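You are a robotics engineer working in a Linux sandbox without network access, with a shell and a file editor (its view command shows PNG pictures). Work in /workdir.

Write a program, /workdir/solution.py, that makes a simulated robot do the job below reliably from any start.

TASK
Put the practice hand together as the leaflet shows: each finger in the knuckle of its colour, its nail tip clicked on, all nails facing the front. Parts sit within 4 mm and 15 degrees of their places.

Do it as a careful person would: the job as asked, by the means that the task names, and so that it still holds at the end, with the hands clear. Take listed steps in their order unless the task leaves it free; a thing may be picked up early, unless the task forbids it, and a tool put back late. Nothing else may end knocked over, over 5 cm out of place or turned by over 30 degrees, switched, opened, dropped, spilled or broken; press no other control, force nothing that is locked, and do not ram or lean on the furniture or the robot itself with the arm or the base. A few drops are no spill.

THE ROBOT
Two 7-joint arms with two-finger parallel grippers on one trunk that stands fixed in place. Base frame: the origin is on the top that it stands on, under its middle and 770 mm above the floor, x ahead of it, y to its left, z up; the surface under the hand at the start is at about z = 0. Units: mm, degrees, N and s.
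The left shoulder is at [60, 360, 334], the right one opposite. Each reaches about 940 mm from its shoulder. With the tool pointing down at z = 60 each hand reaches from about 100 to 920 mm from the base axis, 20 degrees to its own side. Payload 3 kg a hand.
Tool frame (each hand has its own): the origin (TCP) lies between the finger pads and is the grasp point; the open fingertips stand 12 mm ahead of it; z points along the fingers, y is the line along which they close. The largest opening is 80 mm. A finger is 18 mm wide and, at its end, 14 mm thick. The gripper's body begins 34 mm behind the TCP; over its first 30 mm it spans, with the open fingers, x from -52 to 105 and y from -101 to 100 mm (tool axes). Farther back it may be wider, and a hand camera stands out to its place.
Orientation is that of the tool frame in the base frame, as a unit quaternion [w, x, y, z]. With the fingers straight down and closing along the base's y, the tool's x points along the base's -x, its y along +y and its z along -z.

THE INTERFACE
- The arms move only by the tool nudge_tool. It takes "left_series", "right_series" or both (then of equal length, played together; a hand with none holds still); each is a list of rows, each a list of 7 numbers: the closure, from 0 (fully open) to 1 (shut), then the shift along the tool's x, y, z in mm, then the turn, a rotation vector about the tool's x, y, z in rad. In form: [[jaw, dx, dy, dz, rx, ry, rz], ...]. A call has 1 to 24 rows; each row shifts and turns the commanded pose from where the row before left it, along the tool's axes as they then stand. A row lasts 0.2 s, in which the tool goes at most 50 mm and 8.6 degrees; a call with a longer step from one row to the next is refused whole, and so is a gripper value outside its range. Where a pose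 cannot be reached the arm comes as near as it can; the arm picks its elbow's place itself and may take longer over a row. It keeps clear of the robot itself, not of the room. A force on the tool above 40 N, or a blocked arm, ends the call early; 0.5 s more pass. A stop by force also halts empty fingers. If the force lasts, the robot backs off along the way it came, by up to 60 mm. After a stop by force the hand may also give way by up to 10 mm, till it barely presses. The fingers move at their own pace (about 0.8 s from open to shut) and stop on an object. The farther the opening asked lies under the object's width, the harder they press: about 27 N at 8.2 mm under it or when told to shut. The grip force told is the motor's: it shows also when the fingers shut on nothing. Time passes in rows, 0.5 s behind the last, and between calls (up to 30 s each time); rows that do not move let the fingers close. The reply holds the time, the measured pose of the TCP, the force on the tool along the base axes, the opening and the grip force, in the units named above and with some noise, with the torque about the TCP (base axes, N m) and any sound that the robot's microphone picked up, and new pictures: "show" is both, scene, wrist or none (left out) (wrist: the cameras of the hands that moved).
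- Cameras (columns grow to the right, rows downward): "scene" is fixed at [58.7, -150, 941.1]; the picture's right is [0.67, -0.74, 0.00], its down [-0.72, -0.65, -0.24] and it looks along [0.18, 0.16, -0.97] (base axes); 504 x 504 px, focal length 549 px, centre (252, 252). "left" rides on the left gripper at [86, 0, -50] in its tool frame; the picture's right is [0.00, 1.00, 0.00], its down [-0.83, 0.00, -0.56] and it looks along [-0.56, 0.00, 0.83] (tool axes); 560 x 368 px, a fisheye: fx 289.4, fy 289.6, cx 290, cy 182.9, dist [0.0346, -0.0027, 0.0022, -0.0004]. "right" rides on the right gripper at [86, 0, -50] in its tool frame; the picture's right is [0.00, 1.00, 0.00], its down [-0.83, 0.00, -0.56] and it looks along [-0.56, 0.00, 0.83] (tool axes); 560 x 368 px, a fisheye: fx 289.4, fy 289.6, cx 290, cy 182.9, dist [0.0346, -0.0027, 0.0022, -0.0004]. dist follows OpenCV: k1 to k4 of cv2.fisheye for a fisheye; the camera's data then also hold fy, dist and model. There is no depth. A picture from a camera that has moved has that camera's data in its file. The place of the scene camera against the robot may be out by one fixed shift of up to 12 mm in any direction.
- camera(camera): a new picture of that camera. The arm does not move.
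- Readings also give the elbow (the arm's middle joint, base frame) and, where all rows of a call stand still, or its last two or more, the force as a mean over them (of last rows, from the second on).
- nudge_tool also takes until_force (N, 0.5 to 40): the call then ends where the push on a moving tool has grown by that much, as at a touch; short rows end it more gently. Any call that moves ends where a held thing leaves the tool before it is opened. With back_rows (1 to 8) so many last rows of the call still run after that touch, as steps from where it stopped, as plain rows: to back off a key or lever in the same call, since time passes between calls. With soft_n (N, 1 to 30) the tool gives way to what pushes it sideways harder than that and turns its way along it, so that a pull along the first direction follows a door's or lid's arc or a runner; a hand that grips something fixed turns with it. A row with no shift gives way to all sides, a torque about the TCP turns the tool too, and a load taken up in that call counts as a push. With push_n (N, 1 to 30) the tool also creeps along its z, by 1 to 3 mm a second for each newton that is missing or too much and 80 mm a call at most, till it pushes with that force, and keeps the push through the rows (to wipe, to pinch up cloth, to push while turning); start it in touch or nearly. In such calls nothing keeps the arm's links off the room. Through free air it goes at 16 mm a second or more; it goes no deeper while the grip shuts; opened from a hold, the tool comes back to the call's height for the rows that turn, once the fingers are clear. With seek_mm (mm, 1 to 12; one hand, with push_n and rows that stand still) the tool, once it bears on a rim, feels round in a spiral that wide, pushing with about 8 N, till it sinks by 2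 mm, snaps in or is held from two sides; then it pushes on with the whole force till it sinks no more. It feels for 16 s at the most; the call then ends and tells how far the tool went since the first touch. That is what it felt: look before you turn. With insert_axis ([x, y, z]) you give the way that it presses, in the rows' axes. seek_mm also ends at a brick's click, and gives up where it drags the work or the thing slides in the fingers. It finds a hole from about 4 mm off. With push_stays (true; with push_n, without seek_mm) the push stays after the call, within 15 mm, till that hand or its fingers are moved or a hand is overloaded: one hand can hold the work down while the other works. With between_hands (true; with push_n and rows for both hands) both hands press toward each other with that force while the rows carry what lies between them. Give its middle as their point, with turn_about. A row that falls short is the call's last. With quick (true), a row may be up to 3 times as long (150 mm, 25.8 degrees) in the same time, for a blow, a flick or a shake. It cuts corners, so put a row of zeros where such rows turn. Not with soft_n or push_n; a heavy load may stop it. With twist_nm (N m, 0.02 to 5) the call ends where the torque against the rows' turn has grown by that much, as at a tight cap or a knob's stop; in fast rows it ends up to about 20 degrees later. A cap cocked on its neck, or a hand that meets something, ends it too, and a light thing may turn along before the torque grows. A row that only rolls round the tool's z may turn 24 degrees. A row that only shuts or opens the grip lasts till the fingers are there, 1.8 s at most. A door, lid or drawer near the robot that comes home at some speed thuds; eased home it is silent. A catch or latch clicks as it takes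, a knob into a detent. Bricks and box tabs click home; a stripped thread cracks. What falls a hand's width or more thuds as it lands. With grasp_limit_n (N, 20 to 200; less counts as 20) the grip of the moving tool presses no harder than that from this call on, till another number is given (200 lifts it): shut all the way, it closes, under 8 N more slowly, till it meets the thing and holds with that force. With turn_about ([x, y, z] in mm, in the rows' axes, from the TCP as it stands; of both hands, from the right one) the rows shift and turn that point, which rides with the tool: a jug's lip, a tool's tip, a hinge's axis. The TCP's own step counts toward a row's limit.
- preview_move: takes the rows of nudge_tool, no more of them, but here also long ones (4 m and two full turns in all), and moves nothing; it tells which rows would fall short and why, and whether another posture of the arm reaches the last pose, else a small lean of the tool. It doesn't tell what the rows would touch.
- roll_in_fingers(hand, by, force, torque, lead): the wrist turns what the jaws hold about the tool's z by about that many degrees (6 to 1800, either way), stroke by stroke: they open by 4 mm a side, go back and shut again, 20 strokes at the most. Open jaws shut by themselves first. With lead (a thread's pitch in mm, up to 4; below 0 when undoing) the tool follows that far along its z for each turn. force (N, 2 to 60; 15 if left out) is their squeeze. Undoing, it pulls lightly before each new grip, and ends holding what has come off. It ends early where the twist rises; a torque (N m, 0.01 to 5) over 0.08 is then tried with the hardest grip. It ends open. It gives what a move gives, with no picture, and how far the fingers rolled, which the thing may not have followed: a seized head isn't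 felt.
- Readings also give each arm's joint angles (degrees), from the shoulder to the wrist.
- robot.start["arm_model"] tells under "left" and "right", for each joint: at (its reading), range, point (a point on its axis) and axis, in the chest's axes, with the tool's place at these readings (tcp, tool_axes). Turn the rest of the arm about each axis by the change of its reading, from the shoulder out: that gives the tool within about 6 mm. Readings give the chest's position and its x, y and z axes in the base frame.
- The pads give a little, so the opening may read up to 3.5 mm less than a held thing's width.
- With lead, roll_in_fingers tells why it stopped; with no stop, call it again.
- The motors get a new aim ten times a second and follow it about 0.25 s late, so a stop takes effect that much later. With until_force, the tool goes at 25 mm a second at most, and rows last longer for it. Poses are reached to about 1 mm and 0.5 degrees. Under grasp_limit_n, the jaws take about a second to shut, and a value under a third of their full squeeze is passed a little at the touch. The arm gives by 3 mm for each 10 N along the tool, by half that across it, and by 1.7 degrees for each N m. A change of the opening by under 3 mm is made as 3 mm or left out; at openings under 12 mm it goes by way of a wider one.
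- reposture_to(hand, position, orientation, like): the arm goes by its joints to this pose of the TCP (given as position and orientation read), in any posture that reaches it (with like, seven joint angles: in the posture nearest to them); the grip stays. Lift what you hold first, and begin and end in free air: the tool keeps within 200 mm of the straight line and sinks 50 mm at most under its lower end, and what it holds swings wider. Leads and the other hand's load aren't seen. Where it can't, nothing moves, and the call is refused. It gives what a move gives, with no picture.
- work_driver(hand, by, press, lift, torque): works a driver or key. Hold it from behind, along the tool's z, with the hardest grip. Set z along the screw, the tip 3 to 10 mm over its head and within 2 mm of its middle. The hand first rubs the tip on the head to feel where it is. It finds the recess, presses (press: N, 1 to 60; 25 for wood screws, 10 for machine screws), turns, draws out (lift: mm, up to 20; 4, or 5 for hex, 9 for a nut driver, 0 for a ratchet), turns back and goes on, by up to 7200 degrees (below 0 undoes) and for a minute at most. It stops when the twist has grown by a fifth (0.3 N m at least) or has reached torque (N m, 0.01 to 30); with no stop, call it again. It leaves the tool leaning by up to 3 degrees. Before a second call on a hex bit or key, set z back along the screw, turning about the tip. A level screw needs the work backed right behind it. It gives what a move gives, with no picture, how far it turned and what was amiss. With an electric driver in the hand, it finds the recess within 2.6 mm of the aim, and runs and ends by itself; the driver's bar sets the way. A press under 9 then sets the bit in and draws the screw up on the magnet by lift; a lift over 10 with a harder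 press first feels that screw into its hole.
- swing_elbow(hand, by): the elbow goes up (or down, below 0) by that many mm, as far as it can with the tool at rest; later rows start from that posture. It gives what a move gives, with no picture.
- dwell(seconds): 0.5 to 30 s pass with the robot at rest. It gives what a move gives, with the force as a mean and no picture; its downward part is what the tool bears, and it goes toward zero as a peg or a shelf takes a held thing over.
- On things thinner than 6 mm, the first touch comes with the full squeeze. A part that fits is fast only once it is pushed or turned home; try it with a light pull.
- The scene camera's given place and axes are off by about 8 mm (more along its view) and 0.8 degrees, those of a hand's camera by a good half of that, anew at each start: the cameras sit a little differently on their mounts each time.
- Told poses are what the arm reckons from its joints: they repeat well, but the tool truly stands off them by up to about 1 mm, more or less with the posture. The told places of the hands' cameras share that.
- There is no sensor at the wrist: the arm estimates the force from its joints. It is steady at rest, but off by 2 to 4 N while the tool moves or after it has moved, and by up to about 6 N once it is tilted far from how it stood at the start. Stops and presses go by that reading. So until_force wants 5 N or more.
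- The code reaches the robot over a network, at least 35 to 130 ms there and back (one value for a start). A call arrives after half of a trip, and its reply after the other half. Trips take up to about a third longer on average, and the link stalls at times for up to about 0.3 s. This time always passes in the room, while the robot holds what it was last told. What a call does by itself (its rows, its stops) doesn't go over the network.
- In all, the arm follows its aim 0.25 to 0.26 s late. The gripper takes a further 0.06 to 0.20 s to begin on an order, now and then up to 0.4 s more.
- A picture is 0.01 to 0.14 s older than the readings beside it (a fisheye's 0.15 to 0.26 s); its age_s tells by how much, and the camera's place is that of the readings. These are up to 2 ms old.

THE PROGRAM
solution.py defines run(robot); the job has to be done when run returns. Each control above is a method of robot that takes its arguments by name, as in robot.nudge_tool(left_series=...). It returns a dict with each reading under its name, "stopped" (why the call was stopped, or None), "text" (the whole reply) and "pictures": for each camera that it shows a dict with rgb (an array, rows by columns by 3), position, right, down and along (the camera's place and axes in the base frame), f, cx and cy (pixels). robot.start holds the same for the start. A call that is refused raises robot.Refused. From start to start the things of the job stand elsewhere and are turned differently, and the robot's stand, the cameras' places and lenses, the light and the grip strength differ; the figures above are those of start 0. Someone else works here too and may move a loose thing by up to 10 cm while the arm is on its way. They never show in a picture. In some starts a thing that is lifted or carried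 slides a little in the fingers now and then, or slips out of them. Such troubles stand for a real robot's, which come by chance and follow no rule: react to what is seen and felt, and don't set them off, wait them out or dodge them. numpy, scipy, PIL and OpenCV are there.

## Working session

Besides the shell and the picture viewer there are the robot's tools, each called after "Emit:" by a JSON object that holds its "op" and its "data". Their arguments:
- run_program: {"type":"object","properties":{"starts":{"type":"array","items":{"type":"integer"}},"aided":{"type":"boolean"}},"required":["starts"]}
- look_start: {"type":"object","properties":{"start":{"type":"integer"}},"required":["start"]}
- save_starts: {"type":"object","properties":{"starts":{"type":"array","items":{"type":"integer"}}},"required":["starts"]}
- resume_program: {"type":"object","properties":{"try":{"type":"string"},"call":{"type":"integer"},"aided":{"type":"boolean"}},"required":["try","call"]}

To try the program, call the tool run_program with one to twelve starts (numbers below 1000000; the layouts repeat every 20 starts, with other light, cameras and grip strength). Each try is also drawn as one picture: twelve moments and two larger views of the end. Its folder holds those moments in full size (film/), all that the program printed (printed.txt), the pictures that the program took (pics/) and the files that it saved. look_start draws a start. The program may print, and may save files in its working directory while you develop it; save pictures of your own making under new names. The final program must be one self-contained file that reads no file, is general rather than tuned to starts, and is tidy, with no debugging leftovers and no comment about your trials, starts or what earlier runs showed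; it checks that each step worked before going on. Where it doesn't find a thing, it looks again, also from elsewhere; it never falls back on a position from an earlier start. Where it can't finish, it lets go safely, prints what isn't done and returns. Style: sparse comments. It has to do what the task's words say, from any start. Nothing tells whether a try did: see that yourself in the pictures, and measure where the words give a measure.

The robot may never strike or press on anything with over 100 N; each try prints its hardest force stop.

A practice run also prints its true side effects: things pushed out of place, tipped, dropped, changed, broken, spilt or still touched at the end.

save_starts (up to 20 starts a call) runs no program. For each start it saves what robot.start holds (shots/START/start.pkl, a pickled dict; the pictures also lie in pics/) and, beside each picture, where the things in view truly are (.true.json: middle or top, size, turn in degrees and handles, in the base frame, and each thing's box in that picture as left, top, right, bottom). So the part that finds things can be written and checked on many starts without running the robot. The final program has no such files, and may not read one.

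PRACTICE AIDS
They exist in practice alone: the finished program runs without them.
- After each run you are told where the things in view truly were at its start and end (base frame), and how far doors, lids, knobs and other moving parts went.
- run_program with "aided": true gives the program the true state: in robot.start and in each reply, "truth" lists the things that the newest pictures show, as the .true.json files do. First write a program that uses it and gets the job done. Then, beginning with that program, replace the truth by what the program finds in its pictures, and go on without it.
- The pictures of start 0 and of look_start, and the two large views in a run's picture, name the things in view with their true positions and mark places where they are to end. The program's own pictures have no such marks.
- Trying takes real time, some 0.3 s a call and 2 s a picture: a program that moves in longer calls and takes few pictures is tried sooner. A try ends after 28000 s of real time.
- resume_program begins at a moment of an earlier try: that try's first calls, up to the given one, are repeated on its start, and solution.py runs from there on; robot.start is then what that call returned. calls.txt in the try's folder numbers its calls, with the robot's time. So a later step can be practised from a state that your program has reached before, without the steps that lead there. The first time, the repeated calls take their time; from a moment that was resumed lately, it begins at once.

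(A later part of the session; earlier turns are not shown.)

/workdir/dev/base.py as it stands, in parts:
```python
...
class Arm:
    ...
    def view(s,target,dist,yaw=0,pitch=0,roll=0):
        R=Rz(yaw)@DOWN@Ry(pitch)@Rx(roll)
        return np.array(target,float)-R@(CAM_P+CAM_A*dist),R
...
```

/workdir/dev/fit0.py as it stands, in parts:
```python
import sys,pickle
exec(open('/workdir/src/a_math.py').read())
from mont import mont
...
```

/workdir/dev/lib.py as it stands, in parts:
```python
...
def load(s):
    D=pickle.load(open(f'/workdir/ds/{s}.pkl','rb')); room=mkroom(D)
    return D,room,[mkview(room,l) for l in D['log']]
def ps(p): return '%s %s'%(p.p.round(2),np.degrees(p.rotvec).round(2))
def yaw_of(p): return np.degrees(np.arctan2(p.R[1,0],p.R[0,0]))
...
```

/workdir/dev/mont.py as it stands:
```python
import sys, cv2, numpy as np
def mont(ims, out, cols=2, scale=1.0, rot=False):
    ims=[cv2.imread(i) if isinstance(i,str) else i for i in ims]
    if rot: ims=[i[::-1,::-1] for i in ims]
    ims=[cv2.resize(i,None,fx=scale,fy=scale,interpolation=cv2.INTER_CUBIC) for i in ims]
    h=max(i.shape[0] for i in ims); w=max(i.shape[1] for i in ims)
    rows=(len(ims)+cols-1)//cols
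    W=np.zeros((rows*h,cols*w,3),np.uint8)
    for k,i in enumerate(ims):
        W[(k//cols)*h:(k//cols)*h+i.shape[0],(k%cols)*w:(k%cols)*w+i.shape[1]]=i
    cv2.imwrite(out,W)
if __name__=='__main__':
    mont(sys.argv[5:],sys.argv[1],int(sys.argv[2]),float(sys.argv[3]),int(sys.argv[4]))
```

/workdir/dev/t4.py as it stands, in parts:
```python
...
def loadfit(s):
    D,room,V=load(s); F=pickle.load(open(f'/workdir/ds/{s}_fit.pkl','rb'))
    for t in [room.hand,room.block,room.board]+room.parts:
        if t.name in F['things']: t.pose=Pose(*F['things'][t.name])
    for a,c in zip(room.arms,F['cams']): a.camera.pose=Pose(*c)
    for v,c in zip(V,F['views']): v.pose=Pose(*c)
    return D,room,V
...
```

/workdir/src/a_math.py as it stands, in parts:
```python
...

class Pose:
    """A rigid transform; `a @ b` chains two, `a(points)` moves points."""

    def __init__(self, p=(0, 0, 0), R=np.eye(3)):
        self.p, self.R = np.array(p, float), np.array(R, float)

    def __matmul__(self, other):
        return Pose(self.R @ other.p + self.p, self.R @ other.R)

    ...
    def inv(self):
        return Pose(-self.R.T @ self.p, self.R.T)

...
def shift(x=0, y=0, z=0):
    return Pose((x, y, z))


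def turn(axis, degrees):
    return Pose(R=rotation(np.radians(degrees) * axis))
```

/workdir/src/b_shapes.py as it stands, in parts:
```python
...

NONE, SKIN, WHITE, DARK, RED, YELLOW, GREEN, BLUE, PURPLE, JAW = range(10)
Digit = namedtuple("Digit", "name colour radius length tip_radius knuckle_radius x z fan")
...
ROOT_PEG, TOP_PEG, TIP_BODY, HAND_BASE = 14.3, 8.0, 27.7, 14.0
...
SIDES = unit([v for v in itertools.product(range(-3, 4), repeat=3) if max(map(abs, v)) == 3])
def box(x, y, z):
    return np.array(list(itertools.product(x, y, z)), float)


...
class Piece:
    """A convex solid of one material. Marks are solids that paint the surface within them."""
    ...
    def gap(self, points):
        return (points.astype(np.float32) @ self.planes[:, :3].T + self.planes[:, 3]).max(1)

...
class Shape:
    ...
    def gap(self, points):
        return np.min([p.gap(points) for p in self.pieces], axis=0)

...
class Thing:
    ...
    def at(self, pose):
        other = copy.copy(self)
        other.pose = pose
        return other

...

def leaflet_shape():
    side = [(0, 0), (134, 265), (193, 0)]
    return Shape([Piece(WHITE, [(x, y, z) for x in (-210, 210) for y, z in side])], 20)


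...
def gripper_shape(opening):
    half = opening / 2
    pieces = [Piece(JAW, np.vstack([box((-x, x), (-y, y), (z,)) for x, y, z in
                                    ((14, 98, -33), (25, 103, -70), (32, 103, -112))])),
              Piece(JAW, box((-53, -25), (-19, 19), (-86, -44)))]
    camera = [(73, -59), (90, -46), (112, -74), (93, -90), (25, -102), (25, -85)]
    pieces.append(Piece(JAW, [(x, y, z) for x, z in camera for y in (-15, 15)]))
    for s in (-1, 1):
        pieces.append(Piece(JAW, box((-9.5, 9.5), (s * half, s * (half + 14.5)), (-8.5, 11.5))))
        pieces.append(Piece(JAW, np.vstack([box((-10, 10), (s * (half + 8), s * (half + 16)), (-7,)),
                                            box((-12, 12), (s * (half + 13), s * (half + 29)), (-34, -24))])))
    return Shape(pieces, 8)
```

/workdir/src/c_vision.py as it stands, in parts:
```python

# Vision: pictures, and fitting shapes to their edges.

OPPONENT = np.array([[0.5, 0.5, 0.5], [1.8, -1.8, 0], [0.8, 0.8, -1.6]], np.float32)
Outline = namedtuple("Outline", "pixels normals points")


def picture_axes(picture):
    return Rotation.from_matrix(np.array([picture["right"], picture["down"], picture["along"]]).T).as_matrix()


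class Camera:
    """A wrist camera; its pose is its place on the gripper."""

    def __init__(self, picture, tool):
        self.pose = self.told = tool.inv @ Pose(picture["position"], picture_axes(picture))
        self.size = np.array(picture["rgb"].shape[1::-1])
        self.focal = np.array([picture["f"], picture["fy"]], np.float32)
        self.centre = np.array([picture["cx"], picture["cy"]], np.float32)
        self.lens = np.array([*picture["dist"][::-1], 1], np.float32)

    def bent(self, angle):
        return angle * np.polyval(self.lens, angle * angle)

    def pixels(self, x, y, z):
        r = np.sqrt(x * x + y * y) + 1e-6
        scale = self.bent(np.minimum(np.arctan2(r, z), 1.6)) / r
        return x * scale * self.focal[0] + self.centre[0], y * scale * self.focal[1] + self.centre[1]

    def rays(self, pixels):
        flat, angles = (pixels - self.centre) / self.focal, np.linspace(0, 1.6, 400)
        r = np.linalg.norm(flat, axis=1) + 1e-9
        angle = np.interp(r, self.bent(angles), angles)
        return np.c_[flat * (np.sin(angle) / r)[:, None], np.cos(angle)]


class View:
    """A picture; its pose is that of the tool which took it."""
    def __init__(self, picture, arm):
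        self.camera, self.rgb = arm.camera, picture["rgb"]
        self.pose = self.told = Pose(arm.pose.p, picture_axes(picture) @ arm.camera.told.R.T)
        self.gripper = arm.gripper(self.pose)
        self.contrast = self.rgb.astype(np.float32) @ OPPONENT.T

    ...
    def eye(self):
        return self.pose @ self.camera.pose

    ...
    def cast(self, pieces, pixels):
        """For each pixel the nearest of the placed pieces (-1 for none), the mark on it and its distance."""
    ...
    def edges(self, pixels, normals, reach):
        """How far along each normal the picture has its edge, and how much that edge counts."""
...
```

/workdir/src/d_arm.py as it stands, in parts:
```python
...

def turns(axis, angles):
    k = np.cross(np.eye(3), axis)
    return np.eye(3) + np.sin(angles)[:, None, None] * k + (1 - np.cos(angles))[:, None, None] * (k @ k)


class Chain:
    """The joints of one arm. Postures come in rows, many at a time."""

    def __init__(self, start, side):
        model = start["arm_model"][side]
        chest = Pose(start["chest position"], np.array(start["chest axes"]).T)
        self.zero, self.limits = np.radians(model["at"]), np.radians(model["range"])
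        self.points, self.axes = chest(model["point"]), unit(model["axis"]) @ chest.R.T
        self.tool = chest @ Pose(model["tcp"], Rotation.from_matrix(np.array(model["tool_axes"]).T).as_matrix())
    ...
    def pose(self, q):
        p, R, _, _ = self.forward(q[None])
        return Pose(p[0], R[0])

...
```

```bash
cd /workdir/dev && cat > t5.py <<'EOF'
import numpy as np,cv2
from mont import mont
S=np.load('/workdir/ds/colours.npy'); lab=S[:,2].astype(int); key=S[:,0]*100+S[:,1]
def feat(c):
    l=np.log(c+12); return np.c_[l[:,0]-l[:,1],l[:,2]-l[:,1],l.mean(1)]
F=feat(S[:,3:6]); ref=np.zeros_like(F); refp=np.zeros_like(F)
for k in np.unique(key):
    m=key==k
    if (lab[m]==0).sum()>10: ref[m]=np.median(F[m&(lab==0)],0)
    if (lab[m]==3).sum()>10: refp[m]=np.median(F[m&(lab==3)],0)
ok=ref[:,2]>0; okp=refp[:,2]>0
col={0:(0,140,255),1:(200,200,255),2:(255,255,255),3:(110,110,110),4:(0,0,255),5:(0,255,255),6:(0,255,0),7:(255,80,0),8:(255,0,200)}
ims=[]
for G,o in ((F-[.35,-.45,4.9],ok),(F-ref,ok),(F-refp-[.35,-.45,.6],okp)):
    for ax in ((0,1),(2,1)):
        im=np.zeros((600,600,3),np.uint8); i=np.random.permutation(np.flatnonzero(o&(lab<9)))[:60000]
        x=np.clip(300+G[i,ax[0]]*(230 if ax[0]==0 else 150)+(0 if ax[0]==0 else 100),0,599).astype(int); y=np.clip(380-G[i,ax[1]]*230,0,599).astype(int)
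        im[y,x]=np.array([col[l] for l in lab[i]]); ims.append(im)
mont(ims[::2]+ims[1::2],'/workdir/v/a.png',3,1)
np.set_printoptions(suppress=True,precision=2,linewidth=200)
for l in np.unique(lab):
    m=ok&(lab==l); print(l,m.sum(),F[m].mean(0),F[m].std(0),'|',(F-ref)[m].mean(0),(F-ref)[m].std(0),'|',(F-refp)[okp&(lab==l)].std(0))
EOF
python t5.py
```

```text
0 90000 [ 0.26 -0.4   4.96] [0.08 0.09 0.21] | [ 0.    0.01 -0.03] [0.05 0.07 0.17] | [0.06 0.07 0.18]
1 90000 [ 0.23 -0.2   4.87] [0.07 0.07 0.3 ] | [-0.03  0.21 -0.12] [0.07 0.05 0.29] | [0.06 0.05 0.3 ]
2 40774 [ 0.03 -0.04  5.34] [0.05 0.04 0.2 ] | [-0.23  0.37  0.34] [0.06 0.04 0.19] | [0.04 0.04 0.21]
3 90000 [-0.03  0.06  4.32] [0.07 0.07 0.25] | [-0.29  0.47 -0.67] [0.07 0.05 0.22] | [0.05 0.05 0.21]
4 7049 [ 1.42 -0.04  3.73] [0.37 0.19 0.3 ] | [ 1.15  0.37 -1.24] [0.35 0.19 0.25] | [0.36 0.19 0.27]
5 8601 [ 0.22 -1.42  4.32] [0.06 0.35 0.22] | [-0.05 -1.   -0.64] [0.05 0.34 0.19] | [0.04 0.35 0.23]
6 5915 [-0.66 -0.95  3.8 ] [0.26 0.19 0.31] | [-0.94 -0.52 -1.15] [0.27 0.17 0.27] | [0.26 0.18 0.27]
7 9331 [-0.19  0.91  3.84] [0.27 0.23 0.23] | [-0.45  1.32 -1.14] [0.26 0.23 0.22] | [0.27 0.23 0.24]
8 4655 [0.79 0.99 3.89] [0.2  0.32 0.24] | [ 0.55  1.38 -1.08] [0.2  0.31 0.21] | [0.19 0.31 0.21]
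9 90000 [ 0.07 -0.08  4.81] [0.11 0.13 0.62] | [-0.19  0.33 -0.19] [0.11 0.12 0.62] | [0.1  0.12 0.63]
14 4944 [ 0.61 -0.16  3.99] [0.19 0.17 0.37] | [ 0.36  0.25 -1.03] [0.2  0.16 0.39] | [0.19 0.16 0.39]
15 9471 [ 0.17 -0.59  4.42] [0.05 0.21 0.29] | [-0.09 -0.17 -0.57] [0.05 0.21 0.28] | [0.03 0.21 0.3 ]
16 8307 [-0.22 -0.43  4.02] [0.21 0.17 0.35] | [-0.48 -0.01 -0.98] [0.21 0.17 0.31] | [0.2  0.17 0.32]
17 8316 [0.11 0.41 3.96] [0.1  0.25 0.37] | [-0.15  0.83 -1.04] [0.1  0.25 0.36] | [0.09 0.25 0.38]
18 7591 [0.36 0.38 4.05] [0.14 0.25 0.35] | [ 0.1   0.8  -0.95] [0.14 0.24 0.32] | [0.13 0.24 0.33]
21 70874 [ 0.24 -0.21  4.83] [0.1  0.08 0.42] | [-0.02  0.21 -0.16] [0.09 0.07 0.41] | [0.09 0.07 0.43]
23 77866 [ 0.1  -0.04  3.87] [0.12 0.12 0.37] | [-0.17  0.37 -1.12] [0.12 0.11 0.34] | [0.11 0.11 0.35]
24 12898 [ 0.81 -0.26  4.34] [0.36 0.15 0.42] | [ 0.55  0.16 -0.66] [0.36 0.13 0.42] | [0.36 0.13 0.43]
25 11048 [ 0.19 -0.76  4.82] [0.07 0.3  0.31] | [-0.07 -0.34 -0.18] [0.07 0.29 0.31] | [0.06 0.29 0.32]
26 9829 [-0.1  -0.54  4.56] [0.19 0.24 0.37] | [-0.36 -0.13 -0.44] [0.2  0.22 0.36] | [0.19 0.23 0.36]
27 8840 [0.19 0.31 4.54] [0.11 0.28 0.4 ] | [-0.07  0.72 -0.46] [0.1  0.28 0.39] | [0.09 0.27 0.4 ]
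28 9854 [0.5  0.34 4.49] [0.24 0.33 0.39] | [ 0.24  0.76 -0.5 ] [0.23 0.34 0.38] | [0.23 0.33 0.39]
```

View /workdir/v/a.png

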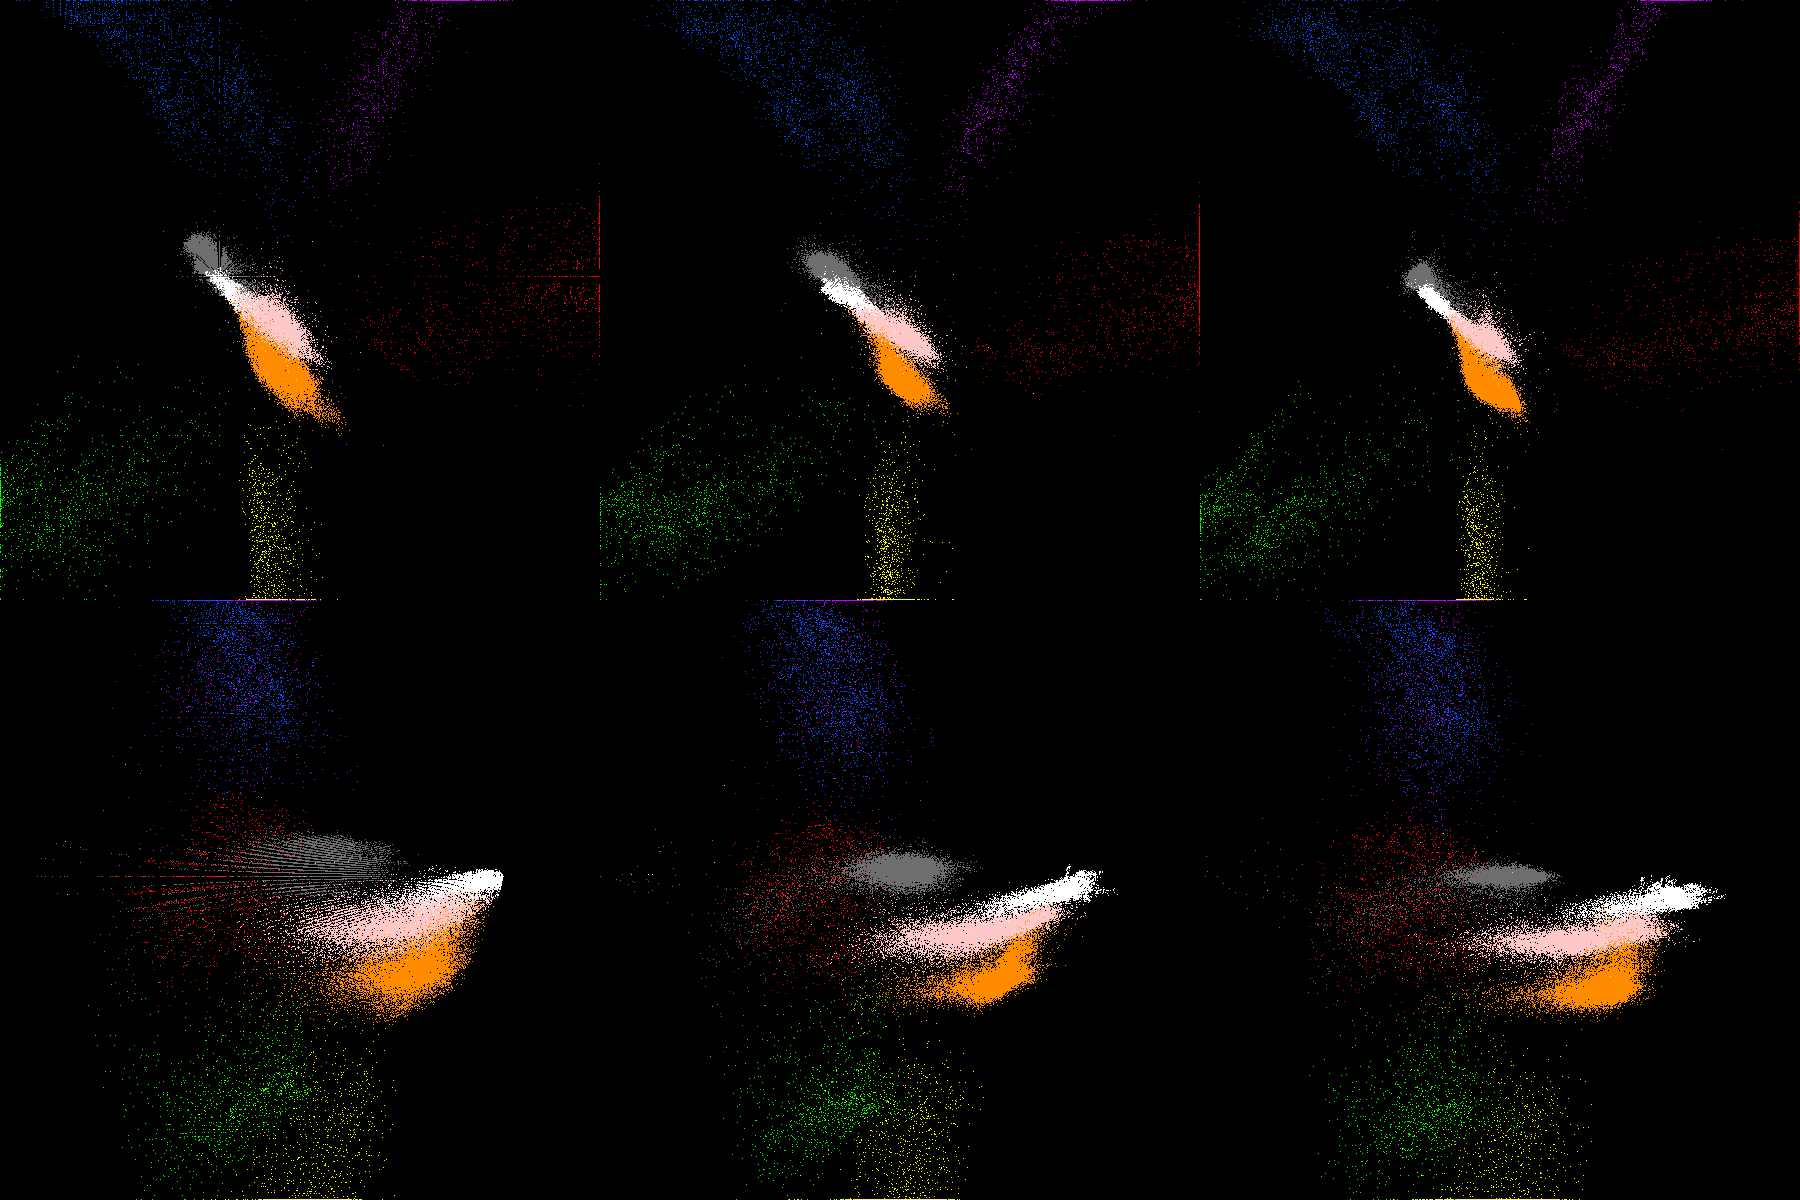

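```bash
cd /workdir/dev
cat > t6.py <<'EOF'
from t4 import *
def sil(v,things,zoom=1.5):
    G=np.stack(np.meshgrid(np.arange(560*zoom)/zoom,np.arange(368*zoom)/zoom),-1); sh=G.shape[:2]
    P=[(p,t.pose) for t in things for p in t.shape.pieces]
    first=v.cast(P,G.reshape(-1,2))[0].reshape(sh).astype(np.float32)
    im=cv2.remap(np.ascontiguousarray(v.rgb[...,::-1]),G.astype(np.float32),None,cv2.INTER_CUBIC)
    im[cv2.dilate(first,np.ones((2,2)))!=first]=(255,255,0)
    return im[::-1,::-1].copy()
if __name__=='__main__':
  ims=[]
  for s,idx in ((7,(0,1)),(6,(3,12))):
    D,room,V=loadfit(s); T=D['truth']; print(T['leaflet'])
    room.leaflet.pose=shift(*T['leaflet']['centre'][:2])@turn(Z,T['leaflet']['yaw'])@shift(y=-96.5)
    for i in idx: ims.append(sil(V[i],[room.leaflet,room.hand,V[i].gripper]))
  mont(ims,'/workdir/v/a.png',2,1)
  S=np.load('/workdir/ds/colours.npy'); l=np.log(S[:,3:6]+12); F=np.c_[l[:,0]+l[:,2]-2*l[:,1],l[:,0]-l[:,2],l.mean(1)]
  for s in (1,6,13,19):
    print(s,np.array([np.median(F[(S[:,0]==s)&(S[:,1]==i)&(S[:,2]==0)],0) for i in range(13)]).T)
EOF
python t6.py
```

```text
{'name': 'practice hand leaflet', 'centre': [527.0, -162.0, 133.0], 'size': [420.0, 193.0, 265.0], 'yaw': -79.0, 'tilt': 0, 'foot_top_z': [0.0, 265.0]}
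{'name': 'practice hand leaflet', 'centre': [601.0, -87.0, 133.0], 'size': [420.0, 193.0, 265.0], 'yaw': -108.0, 'tilt': 0, 'foot_top_z': [0.0, 265.0]}
1 [[-0.23 -0.21 -0.2  -0.21 -0.21 -0.19 -0.18 -0.17 -0.18 -0.14 -0.16 -0.19 -0.18]
 [ 0.62  0.62  0.83  0.81  0.62  0.61  0.58  0.67  0.67  0.88  0.88  0.71  0.67]
 [ 5.19  5.13  4.89  4.92  5.16  5.23  5.31  5.13  5.13  4.85  4.9   5.19  5.19]]
6 [[-0.09 -0.09 -0.09 -0.09 -0.08 -0.1  -0.1  -0.12 -0.11 -0.13 -0.12 -0.12 -0.12]
 [ 0.7   0.67  0.71  0.75  0.66  0.7   0.68  0.65  0.64  0.68  0.72  0.65  0.64]
 [ 4.86  4.87  4.93  4.77  4.86  4.93  4.88  4.83  4.8   4.8   4.76  4.83  4.85]]
13 [[-0.12 -0.1  -0.1  -0.1  -0.09 -0.12 -0.12 -0.12 -0.1  -0.1  -0.11 -0.1  -0.09]
 [ 0.75  0.73  0.77  0.8   0.71  0.74  0.74  0.78  0.75  0.79  0.82  0.82  0.8 ]
 [ 4.77  4.84  4.79  4.66  4.88  4.79  4.79  4.89  4.9   4.93  4.86  4.77  4.92]]
19 [[-0.15 -0.12 -0.12 -0.12 -0.11 -0.14 -0.12 -0.22 -0.23 -0.21 -0.22 -0.22 -0.21]
 [ 0.99  1.    1.02  1.05  1.    1.    1.01  0.85  0.84  0.87  0.89  0.86  0.83]
 [ 4.96  4.85  4.83  4.84  4.87  4.9   4.87  4.86  5.02  4.82  4.84  4.91  4.91]]
```

View /workdir/v/a.png

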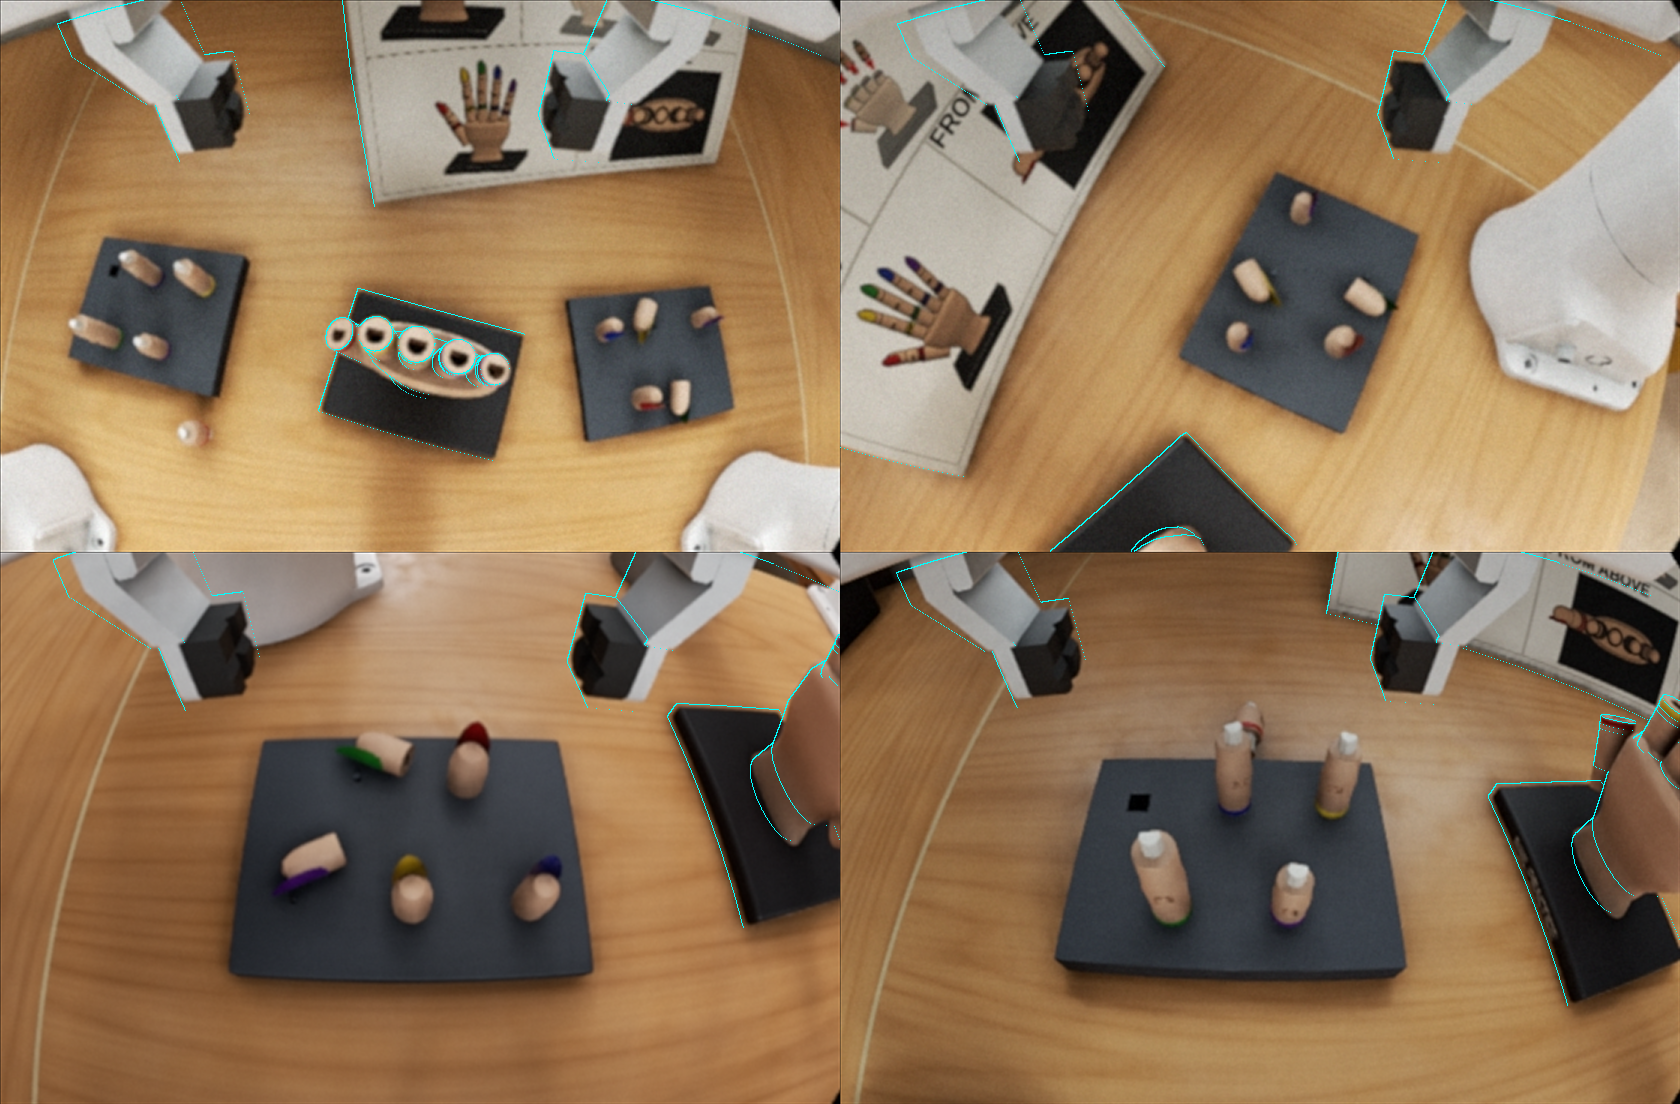

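```bash
cd /workdir/dev && cat > t7.py <<'EOF'
import numpy as np
np.set_printoptions(suppress=True,precision=2,linewidth=200)
S=np.load('/workdir/ds/colours.npy'); lab=S[:,2].astype(int); l=np.log(S[:,3:6]+12); F=np.c_[l[:,0]+l[:,2]-2*l[:,1],l[:,0]-l[:,2],l.mean(1)]
for s in range(20):
    side=(S[:,1]>=(6 if s in(0,3,4,5,9,17) else 7))
    for c in (0,1):
        m=(S[:,0]==s)&(side==c)
        if m.any(): F[m,:2]-=np.median(F[m&(lab==0),:2],0)
    for i in np.unique(S[S[:,0]==s,1]):
        m=(S[:,0]==s)&(S[:,1]==i); F[m,2]-=np.median(F[m&(lab==0),2])
def gmm(Xx,k,ax=2):
    o=np.argsort(Xx[:,ax]); mu=np.array([Xx[c].mean(0) for c in np.array_split(o,k)]); sd=np.tile(Xx.std(0),(k,1)); w=np.ones(k)/k
    for _ in range(40):
        p=w*np.exp(-.5*(((Xx[:,None]-mu)/sd)**2).sum(2))/sd.prod(1)+1e-30; p/=p.sum(1,keepdims=True)+1e-4
        w=p.mean(0); mu=p.T@Xx/p.sum(0)[:,None]; sd=np.sqrt((p[...,None]*(Xx[:,None]-mu)**2).sum(0)/p.sum(0)[:,None])
    return np.c_[w,mu,sd]
for name,ls,k in (('wood',[0],3),('skin',[1,21],3),('white',[2],2),('dark',[3,23],2),('red',[4,14,24],2),('yellow',[5,15,25],2),('green',[6,16,26],2),('blue',[7,17,27],2),('purple',[8,18,28],2)):
    print(name); print(gmm(F[np.isin(lab,ls)][::5],k))
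EOF
python t7.py
```

```text
wood
[[ 0.29  0.03  0.09 -0.21  0.04  0.07  0.17]
 [ 0.55 -0.02 -0.01  0.02  0.03  0.06  0.07]
 [ 0.17  0.06 -0.21  0.11  0.04  0.09  0.11]]
skin
[[ 0.38  0.21 -0.14 -0.44  0.04  0.11  0.25]
 [ 0.29  0.17 -0.22 -0.08  0.02  0.05  0.13]
 [ 0.31  0.14 -0.37  0.22  0.03  0.07  0.1 ]]
white
[[ 0.31  0.15 -0.52  0.11  0.02  0.06  0.16]
 [ 0.69  0.13 -0.64  0.44  0.03  0.05  0.1 ]]
dark
[[ 0.46  0.2  -0.54 -1.14  0.06  0.21  0.33]
 [ 0.53  0.17 -0.77 -0.64  0.03  0.06  0.14]]
red
[[ 0.4   1.43  0.86 -1.24  0.45  0.26  0.27]
 [ 0.6   0.56  0.17 -0.67  0.21  0.24  0.4 ]]
yellow
[[ 0.3  -1.12  1.01 -0.64  0.3   0.28  0.22]
 [ 0.7  -0.33  0.15 -0.36  0.21  0.24  0.35]]
green
[[ 0.6  -1.03 -0.39 -1.07  0.52  0.24  0.28]
 [ 0.4  -0.3  -0.31 -0.38  0.23  0.11  0.3 ]]
blue
[[ 0.62  0.86 -1.5  -1.13  0.2   0.5   0.27]
 [ 0.38  0.51 -0.69 -0.47  0.15  0.17  0.38]]
purple
[[ 0.52  1.58 -0.79 -1.05  0.56  0.15  0.27]
 [ 0.48  0.69 -0.5  -0.49  0.25  0.13  0.34]]
```

```bash
cd /workdir && python - <<'EOF'
s=open('src/b_shapes.py').read()
s=s.replace("NONE, SKIN, WHITE, DARK, RED, YELLOW, GREEN, BLUE, PURPLE, JAW = range(10)","WOOD, SKIN, WHITE, DARK, RED, YELLOW, GREEN, BLUE, PURPLE, OTHER = range(10)").replace("Piece(JAW","Piece(OTHER")
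s=s.replace('''def leaflet_shape():
    side = [(0, 0), (134, 265), (193, 0)]
    return Shape([Piece(WHITE, [(x, y, z) for x in (-210, 210) for y, z in side])], 20)
''','''def leaflet_shape(*more):
    side = [(0, 0), (134, 265), (193, 0)]
    return Shape([Piece(OTHER, [(x, y, z) for x in (-210, 210) for y, z in side]), *more], 15)
''')
open('src/b_shapes.py','w').write(s)
s=open('src/c_vision.py').read()
s=s.replace('''Outline = namedtuple("Outline", "pixels normals points")
''','''Outline = namedtuple("Outline", "pixels normals points")

# Colours as pinkness, warmth and lightness against the table's wood: label, mean, spread.
TONES = [
    (WOOD, (0.03, 0.09, -0.25), (0.05, 0.09, 0.22)), (WOOD, (-0.02, 0, 0), (0.04, 0.08, 0.12)),
    (WOOD, (0.06, -0.22, 0.12), (0.04, 0.1, 0.13)), (SKIN, (0.21, -0.14, -0.44), (0.05, 0.12, 0.28)),
    (SKIN, (0.17, -0.22, -0.08), (0.04, 0.07, 0.15)), (SKIN, (0.15, -0.37, 0.22), (0.04, 0.08, 0.13)),
    (WHITE, (0.15, -0.53, 0.08), (0.04, 0.07, 0.2)), (WHITE, (0.13, -0.64, 0.44), (0.04, 0.08, 0.15)),
    (DARK, (0.2, -0.54, -1.2), (0.08, 0.22, 0.35)), (DARK, (0.17, -0.77, -0.64), (0.05, 0.1, 0.18)),
    (RED, (1.4, 0.85, -1.2), (0.45, 0.3, 0.4)), (RED, (0.6, 0.2, -0.65), (0.2, 0.24, 0.45)),
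    (YELLOW, (-1.1, 1, -0.6), (0.3, 0.3, 0.3)), (YELLOW, (-0.4, 0.2, -0.35), (0.2, 0.24, 0.35)),
    (GREEN, (-1, -0.4, -1), (0.5, 0.25, 0.35)), (GREEN, (-0.3, -0.35, -0.5), (0.2, 0.15, 0.4)),
    (BLUE, (0.85, -1.6, -1.1), (0.22, 0.45, 0.35)), (BLUE, (0.52, -0.85, -0.6), (0.14, 0.2, 0.45)),
    (PURPLE, (1.6, -0.8, -1), (0.5, 0.18, 0.35)), (PURPLE, (0.75, -0.52, -0.6), (0.22, 0.14, 0.45)),
]
TONE_LOW, TONE_STEP, TONE_CELLS = np.array([-1.2, -1.8, -1.8]), np.array([0.02, 0.04, 0.1]), (140, 72, 26)


@functools.lru_cache(None)
def chances():
    """For each label, how likely a pixel in each cell of colour belongs to it."""
    cells = (TONE_LOW + TONE_STEP * np.indices(TONE_CELLS).reshape(3, -1).T).astype(np.float32)
    table = np.zeros((OTHER + 1, len(cells)), np.float32)
    for label, mean, spread in TONES:
        table[label] += (1 + (((cells - mean) / spread) ** 2).sum(1) / 8) ** -5.5 / np.prod(spread)
    table /= table.sum(0)
    table[OTHER] = 1 - table[WOOD]
    return table
''')
s=s.replace('''        self.lens = np.array([*picture["dist"][::-1], 1], np.float32)
''','''        self.lens = np.array([*picture["dist"][::-1], 1], np.float32)
        self.wood = []
''')
s=s.replace('''    def rays(self, pixels):
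        flat''','''    def cells(self, rgb):
        """The colour cell of each pixel."""
        r, g, b = np.log(cv2.GaussianBlur(rgb.astype(np.float32), (0, 0), 0.6) + 12).transpose(2, 0, 1)
        tones = np.stack([r + b - 2 * g, r - b, (r + g + b) / 3], -1)
        some = tones[::4, ::4].reshape(-1, 3)
        wood = some[(some[:, 1] > 0.35) & (some[:, 0] < 0)]
        usual = np.median(wood if len(wood) > len(some) / 10 else some, axis=0)
        if len(wood) > len(some) / 4:
            self.wood.append(usual[:2].copy())
        if self.wood:
            usual[:2] = np.median(self.wood, axis=0)
        index = np.rint((tones - usual - TONE_LOW) / TONE_STEP).astype(int)
        return np.ravel_multi_index(index.transpose(2, 0, 1), TONE_CELLS, mode="clip").astype(np.int32)

    def rays(self, pixels):
        flat''')
s=s.replace('''        self.camera, self.rgb = arm.camera, picture["rgb"]
''','''        self.camera, self.rgb = arm.camera, picture["rgb"]
        self.cells = self.camera.cells(self.rgb)
''')
s=s.replace("# Vision: pictures, and fitting shapes to their edges.","# Pictures, and fitting shapes to their edges.")
open('src/c_vision.py','w').write(s)
EOF
cat > src/c_zsearch.py <<'EOF'


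# Searching the pictures for things, by the colours that their shapes would show.

Match = namedtuple("Match", "score share thing")
TELLING = np.array([1, 1, 2, 1, 2, 2, 2, 2, 2, 1], np.float32)
WORK_AREA = np.stack(np.meshgrid(np.arange(90, 560, 3.0), np.arange(-480, 481, 3.0)), -1)


class Sight:
    """A view, less what known things hide in it."""

    def __init__(self, view, things):
        self.view, self.eye = view, view.eye
        grid = np.stack(np.meshgrid(*(np.arange(1.5, n, 4) for n in view.camera.size)), -1)
        pieces = [(piece, t.pose) for t in (*things, view.gripper) for piece in t.shape.pieces]
        self.depth = view.cast(pieces, grid.reshape(-1, 2))[2].reshape(grid.shape[:2]).astype(np.float32) + 2
        self.depth[[0, -1]] = self.depth[:, [0, -1]] = 0

    def read(self, x, y, z):
        """The colour cells at points in the camera's frame, and whether the points are in sight."""
        u, v = (np.clip(w + 0.5, 0, n - 1).astype(np.int32)
                for w, n in zip(self.view.camera.pixels(x, y, z), self.view.camera.size))
        return self.view.cells[v, u], x * x + y * y + z * z < self.depth[v // 4, u // 4] ** 2


def agreement(shape, R, p, sights, stride=1):
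    """For many poses: the area that shows the shape's colours less that which doesn't, and all area in sight."""
    points, labels = shape.points[::stride].T.astype(np.float32), shape.labels[::stride]
    shown = shape.shown[:, ::stride] * TELLING[labels] * stride
    score, area = np.zeros((2, len(p)))
    for sight in sights:
        side = ((np.einsum("nji,nj->ni", R, sight.eye.p - p) - shape.centre) @ SIDES.T).argmax(1)
        turned = (sight.eye.R.T @ R).astype(np.float32).transpose(1, 0, 2)
        cells, seen = sight.read(*(turned @ points + sight.eye.inv(p).T.astype(np.float32)[..., None]))
        weight = shown[side] * seen
        score += (weight * (2 * chances()[labels, cells] - 1)).sum(1)
        area += weight.sum(1)
    return score, area


def stacked(poses):
    return np.array([pose.R for pose in poses]), np.array([pose.p for pose in poses])


def polished(thing, R, p, sights, jitter):
    """Improves each pose by trying small changes: shifts, turns about the vertical and about its own z."""
    shape, random, tries = thing.shape, np.random.default_rng(0), 24
    for scale in (1, 0.8, 0.6, 0.45, 0.3, 0.2):
        change = random.normal(size=(len(p), tries, 5)) * jitter * scale
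        change[:, 0] = 0
        change = change.reshape(-1, 5)
        centres = np.repeat(p + R @ shape.centre, tries, 0) + change[:, :3]
        R = turns(Z, np.radians(change[:, 3])) @ np.repeat(R, tries, 0) @ turns(Z, np.radians(change[:, 4]))
        p = centres - R @ shape.centre
        score, area = agreement(shape, R, p, sights, 1 + len(shape.points) // 300)
        best = score.reshape(-1, tries).argmax(1) + np.arange(0, len(p), tries)
        R, p = R[best], p[best]
    score, area = agreement(shape, R, p, sights)
    return [Match(s, s / max(a, 300), thing.at(Pose(*pose))) for s, a, *pose in zip(score, area, p, R)]


def search(thing, groups, sights, jitter, keep=5):
    """Polishes the best pose from each of the most promising groups of poses; best first."""
    found = []
    for R, p in groups:
        score = agreement(thing.shape, R, p, sights, 1 + len(thing.shape.points) // 90)[0]
        found.append((score.max(), R[score.argmax()], p[score.argmax()]))
    found = sorted(found, key=lambda f: -f[0])[:keep]
    if not found:
        return []
    matches = polished(thing, np.array([f[1] for f in found]), np.array([f[2] for f in found]), sights, jitter)
    return sorted(matches, key=lambda m: -m.score)


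def spots(sights, labels, height, size):
    """Places at a height where a patch of that size has these labels in all pictures; most certain first."""
    points = np.c_[WORK_AREA.reshape(-1, 2), np.full(WORK_AREA.size // 2, height)]
    chance = chances()[labels].sum(0)
    total, count = np.zeros((2, len(points)))
    for sight in sights:
        cells, seen = sight.read(*sight.eye.inv(points).T.astype(np.float32))
        total, count = total + seen * chance[cells], count + seen
    mean = cv2.GaussianBlur((total / (count + 0.3)).reshape(WORK_AREA.shape[:2]), (0, 0), size / 12)
    peaks = (mean == cv2.dilate(mean, np.ones((size // 3 | 1,) * 2))) & (mean > 0.45)
    return points[peaks.ravel()][np.argsort(-mean[peaks])]


def around(radius):
    return [shift()] + [turn(Z, a) @ shift(radius) @ turn(Z, -a) for a in range(0, 360, 60)]


def stances(part, in_block):
    """The ways a part may stand, and lie, at the origin."""
    foot = 0 if part.is_tip or in_block else ROOT_PEG
    yaws, rolls = (range(0, 360, 30), (0, 60, 90, 120, 180, 240, 270, 300)) if part.is_tip else ([0], [0])
    standing = [spot @ shift(z=foot) @ turn(Z, yaw) for spot in around(3.5) for yaw in yaws]
    lying = [shift(z=part.radius + 0.3) @ turn(Z, heading) @ turn(Y, 90) @ turn(Z, roll) @ shift(z=-f * part.length)
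             for heading in range(0, 360, 20) for roll in rolls for f in (0.3, 0.5, 0.7)]
    return stacked(standing), stacked(lying)


def assign(matches, least_share):
    """The best matches, at most one for a name and one for a place."""
    taken = []
    for match in sorted(matches, key=lambda m: -m.score):
        if match.share > least_share and all(
                match.thing.name != t.thing.name and match.thing.gap(t.thing, 1) > -4 for t in taken):
            taken.append(match)
    return {match.thing.name: match for match in taken}


def find_bases(things, views, others):
    """Matches for the hand and the plates."""
    sights = [Sight(view, others) for view in views]
    R, p = stacked([spot @ turn(Z, yaw) for spot in around(14) for yaw in range(0, 360, 12)])
    groups = [(R, p + spot * (1, 1, 0)) for spot in spots(sights, [DARK, SKIN], 15, 100)[:7]]
    return assign([m for t in things for m in search(t, groups, sights, (6, 6, 0, 6, 0), 4)], 0.4)


def find_leaflet(views, others):
    """The pose of the leaflet, told by its lower edge against the table."""
    edge = Thing("leaflet", leaflet_shape(Piece(WOOD, box((-230, 230), (-70, 0), (0, 0.5)))))
    groups = [stacked([shift(x, y) @ turn(Z, yaw) for x in range(340, 700, 20) for y in range(-320, 321, 40)])
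              for yaw in range(-130, -49, 10)]
    best = search(edge, groups, [Sight(view, others) for view in views], (10, 20, 0, 4, 0), 3)[0]
    return best.thing.pose if best.share > 0.5 else None


def find_parts(parts, views, others, plates):
    """Matches for loose parts, on the table or on the plates, given with the heights of their tops."""
    sights = [Sight(view, others) for view in views]
    places = []
    for plate, top, height in [(None, 0, 9), (None, 0, 27)] + [(plate, top, top + 9) for plate, top in plates]:
        found = spots(sights, [SKIN, RED, YELLOW, GREEN, BLUE, PURPLE], height, 16)
        for spot in found[:40]:
            inside = {t: -t.shape.pieces[0].gap(t.pose.inv([(*spot[:2], -1e3)]) * (1, 1, 0) + (0, 0, 5))[0] for t, _ in plates}
            if inside[plate] > -8 if plate else max(inside.values(), default=0) < 4:
                places.append((np.r_[spot[:2], top], top > HAND_BASE))
    matches = []
    for part in parts:
        ways = [stances(part, False), stances(part, True)]
        groups = [(R, p + spot) for spot, in_block in places for R, p in ways[in_block]]
        matches += search(part, groups, sights, (2.5, 2.5, 0.7, 10, 15), 6)
    return assign(matches, 0.3)
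EOF
python - <<'EOF'
s=open('/workdir/src/d_arm.py').read()
t=s[s.index('def turns('):s.index('class Chain')]
open('/workdir/src/d_arm.py','w').write(s.replace(t,''))
s=open('/workdir/src/a_math.py').read()
open('/workdir/src/a_math.py','w').write(s.replace('class Pose:',t+'class Pose:'))
EOF
cat > dev/t8.py <<'EOF'
from lib import *
def survey(s,verbose=True):
    D,room,V=load(s); T=D['truth']; t0=time.time()
    over=[v for v in V if v.tag=='over']
    big=[room.hand,room.block,room.board]
    M=find_bases(big,over,[]); t1=time.time()
    for t in big: t.pose=M[t.name].thing.pose
    def err(t,m=360): return (t.pose.p[:2]-T[t.name]['centre'][:2]).round().tolist()+[round((yaw_of(t.pose)-T[t.name]['yaw']+m/2)%m-m/2)] if t.name in T else None
    print(s,'bases %.1fs'%(t1-t0),[(err(t,360 if t is room.hand else 180),round(float(M[t.name].share),2)) for t in big],end=' ')
    P=find_leaflet(over,big); print('leaf %.1fs'%(time.time()-t1),(P((0,96.5,0))[:2]-T['leaflet']['centre'][:2]).round(),round(yaw_of(P)-T['leaflet']['yaw']))
if __name__=='__main__':
    for s in map(int,sys.argv[1:]): survey(s)
EOF
cd dev; python t8.py $(seq 0 19)
```

```text
0 bases 0.4s [([-2.0, 1.0, 2], 0.5), ([-39.0, -475.0, 2], 0.48), ([35.0, 474.0, 1], 0.57)] leaf 0.1s [ 0. 11.] -1Traceback (most recent call last):
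  File "/workdir/dev/t8.py", line 12, in <module>
    for s in map(int,sys.argv[1:]): survey(s)
                                    ~~~~~~^^^
  File "/workdir/dev/t8.py", line 7, in survey
    for t in big: t.pose=M[t.name].thing.pose
                         ~^^^^^^^^
KeyError: 'practice hand'
```

```bash
cd /workdir/dev && cat >> lib.py <<'EOF'
PAL=np.array([(0,110,170),(190,190,255),(255,255,255),(70,70,70),(0,0,255),(0,255,255),(0,255,0),(255,80,0),(255,0,200)],float)
def classes(v): return (np.moveaxis(chances()[:9,v.cells],0,-1)@PAL).astype(np.uint8)[::-1,::-1].copy()
EOF
cat > t9.py <<'EOF'
from lib import *
ims=[]
for s,idx in ((1,(0,7,11)),(4,(0,4,12)),(13,(0,5,10)),(19,(0,8,12))):
    D,room,V=load(s)
    ims+=[classes(V[i]) for i in idx]
mont(ims,'/workdir/v/a.png',3,1)
D,room,V=load(1); S=[Sight(v,[]) for v in V if v.tag=='over']
sp=spots(S,[DARK,SKIN],15,100); print(sp)
R, p = stacked([spot @ turn(Z, yaw) for spot in around(14) for yaw in range(0, 360, 12)])
groups = [(R, p + spot * (1, 1, 0)) for spot in sp[:7]]
for t in (room.hand,room.block,room.board):
    for m in search(t,groups,S,(6,6,0,6,0),4): print(t.name,round(m.score),round(m.share,2),ps(m.thing.pose))
EOF
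python t9.py
```

```text
[[ 306.  243.   15.]
 [ 255. -210.   15.]
 [ 237.  -27.   15.]
 [ 558.   21.   15.]
 [ 558. -162.   15.]
 [ 417. -147.   15.]
 [ 423.  -60.   15.]]
practice hand 21344 0.31 [244.59  -5.91   0.  ] [ 0.    0.   76.16]
practice hand 14144 0.23 [ 262.27 -216.81    0.  ] [ 0.    0.   95.35]
practice hand 8415 0.14 [320.43 232.07   0.  ] [ 0.    0.   56.55]
practice hand -1824 -0.07 [ 593.29 -204.89    0.  ] [ 0.   0.  -5.9]
finger block 37406 0.47 [ 253.56 -220.86    0.  ] [  0.     0.   -88.29]
finger block 36581 0.45 [305.02 232.34   0.  ] [ -0.    -0.   -91.85]
finger block -5318 -0.13 [ 600.27 -181.91    0.  ] [  0.     0.   165.56]
finger block -17093 -0.18 [236.81  -4.07   0.  ] [  -0.     -0.   -107.22]
nail tip board 41826 0.52 [307.22 226.68   0.  ] [ -0.    -0.   -93.86]
nail tip board 40838 0.52 [ 255.22 -220.1     0.  ] [  0.     0.   -85.95]
nail tip board 587 0.02 [ 592.08 -205.02    0.  ] [  -0.     -0.   -168.28]
nail tip board -17832 -0.19 [241.39 -21.97   0.  ] [ -0.    -0.   -94.57]
```

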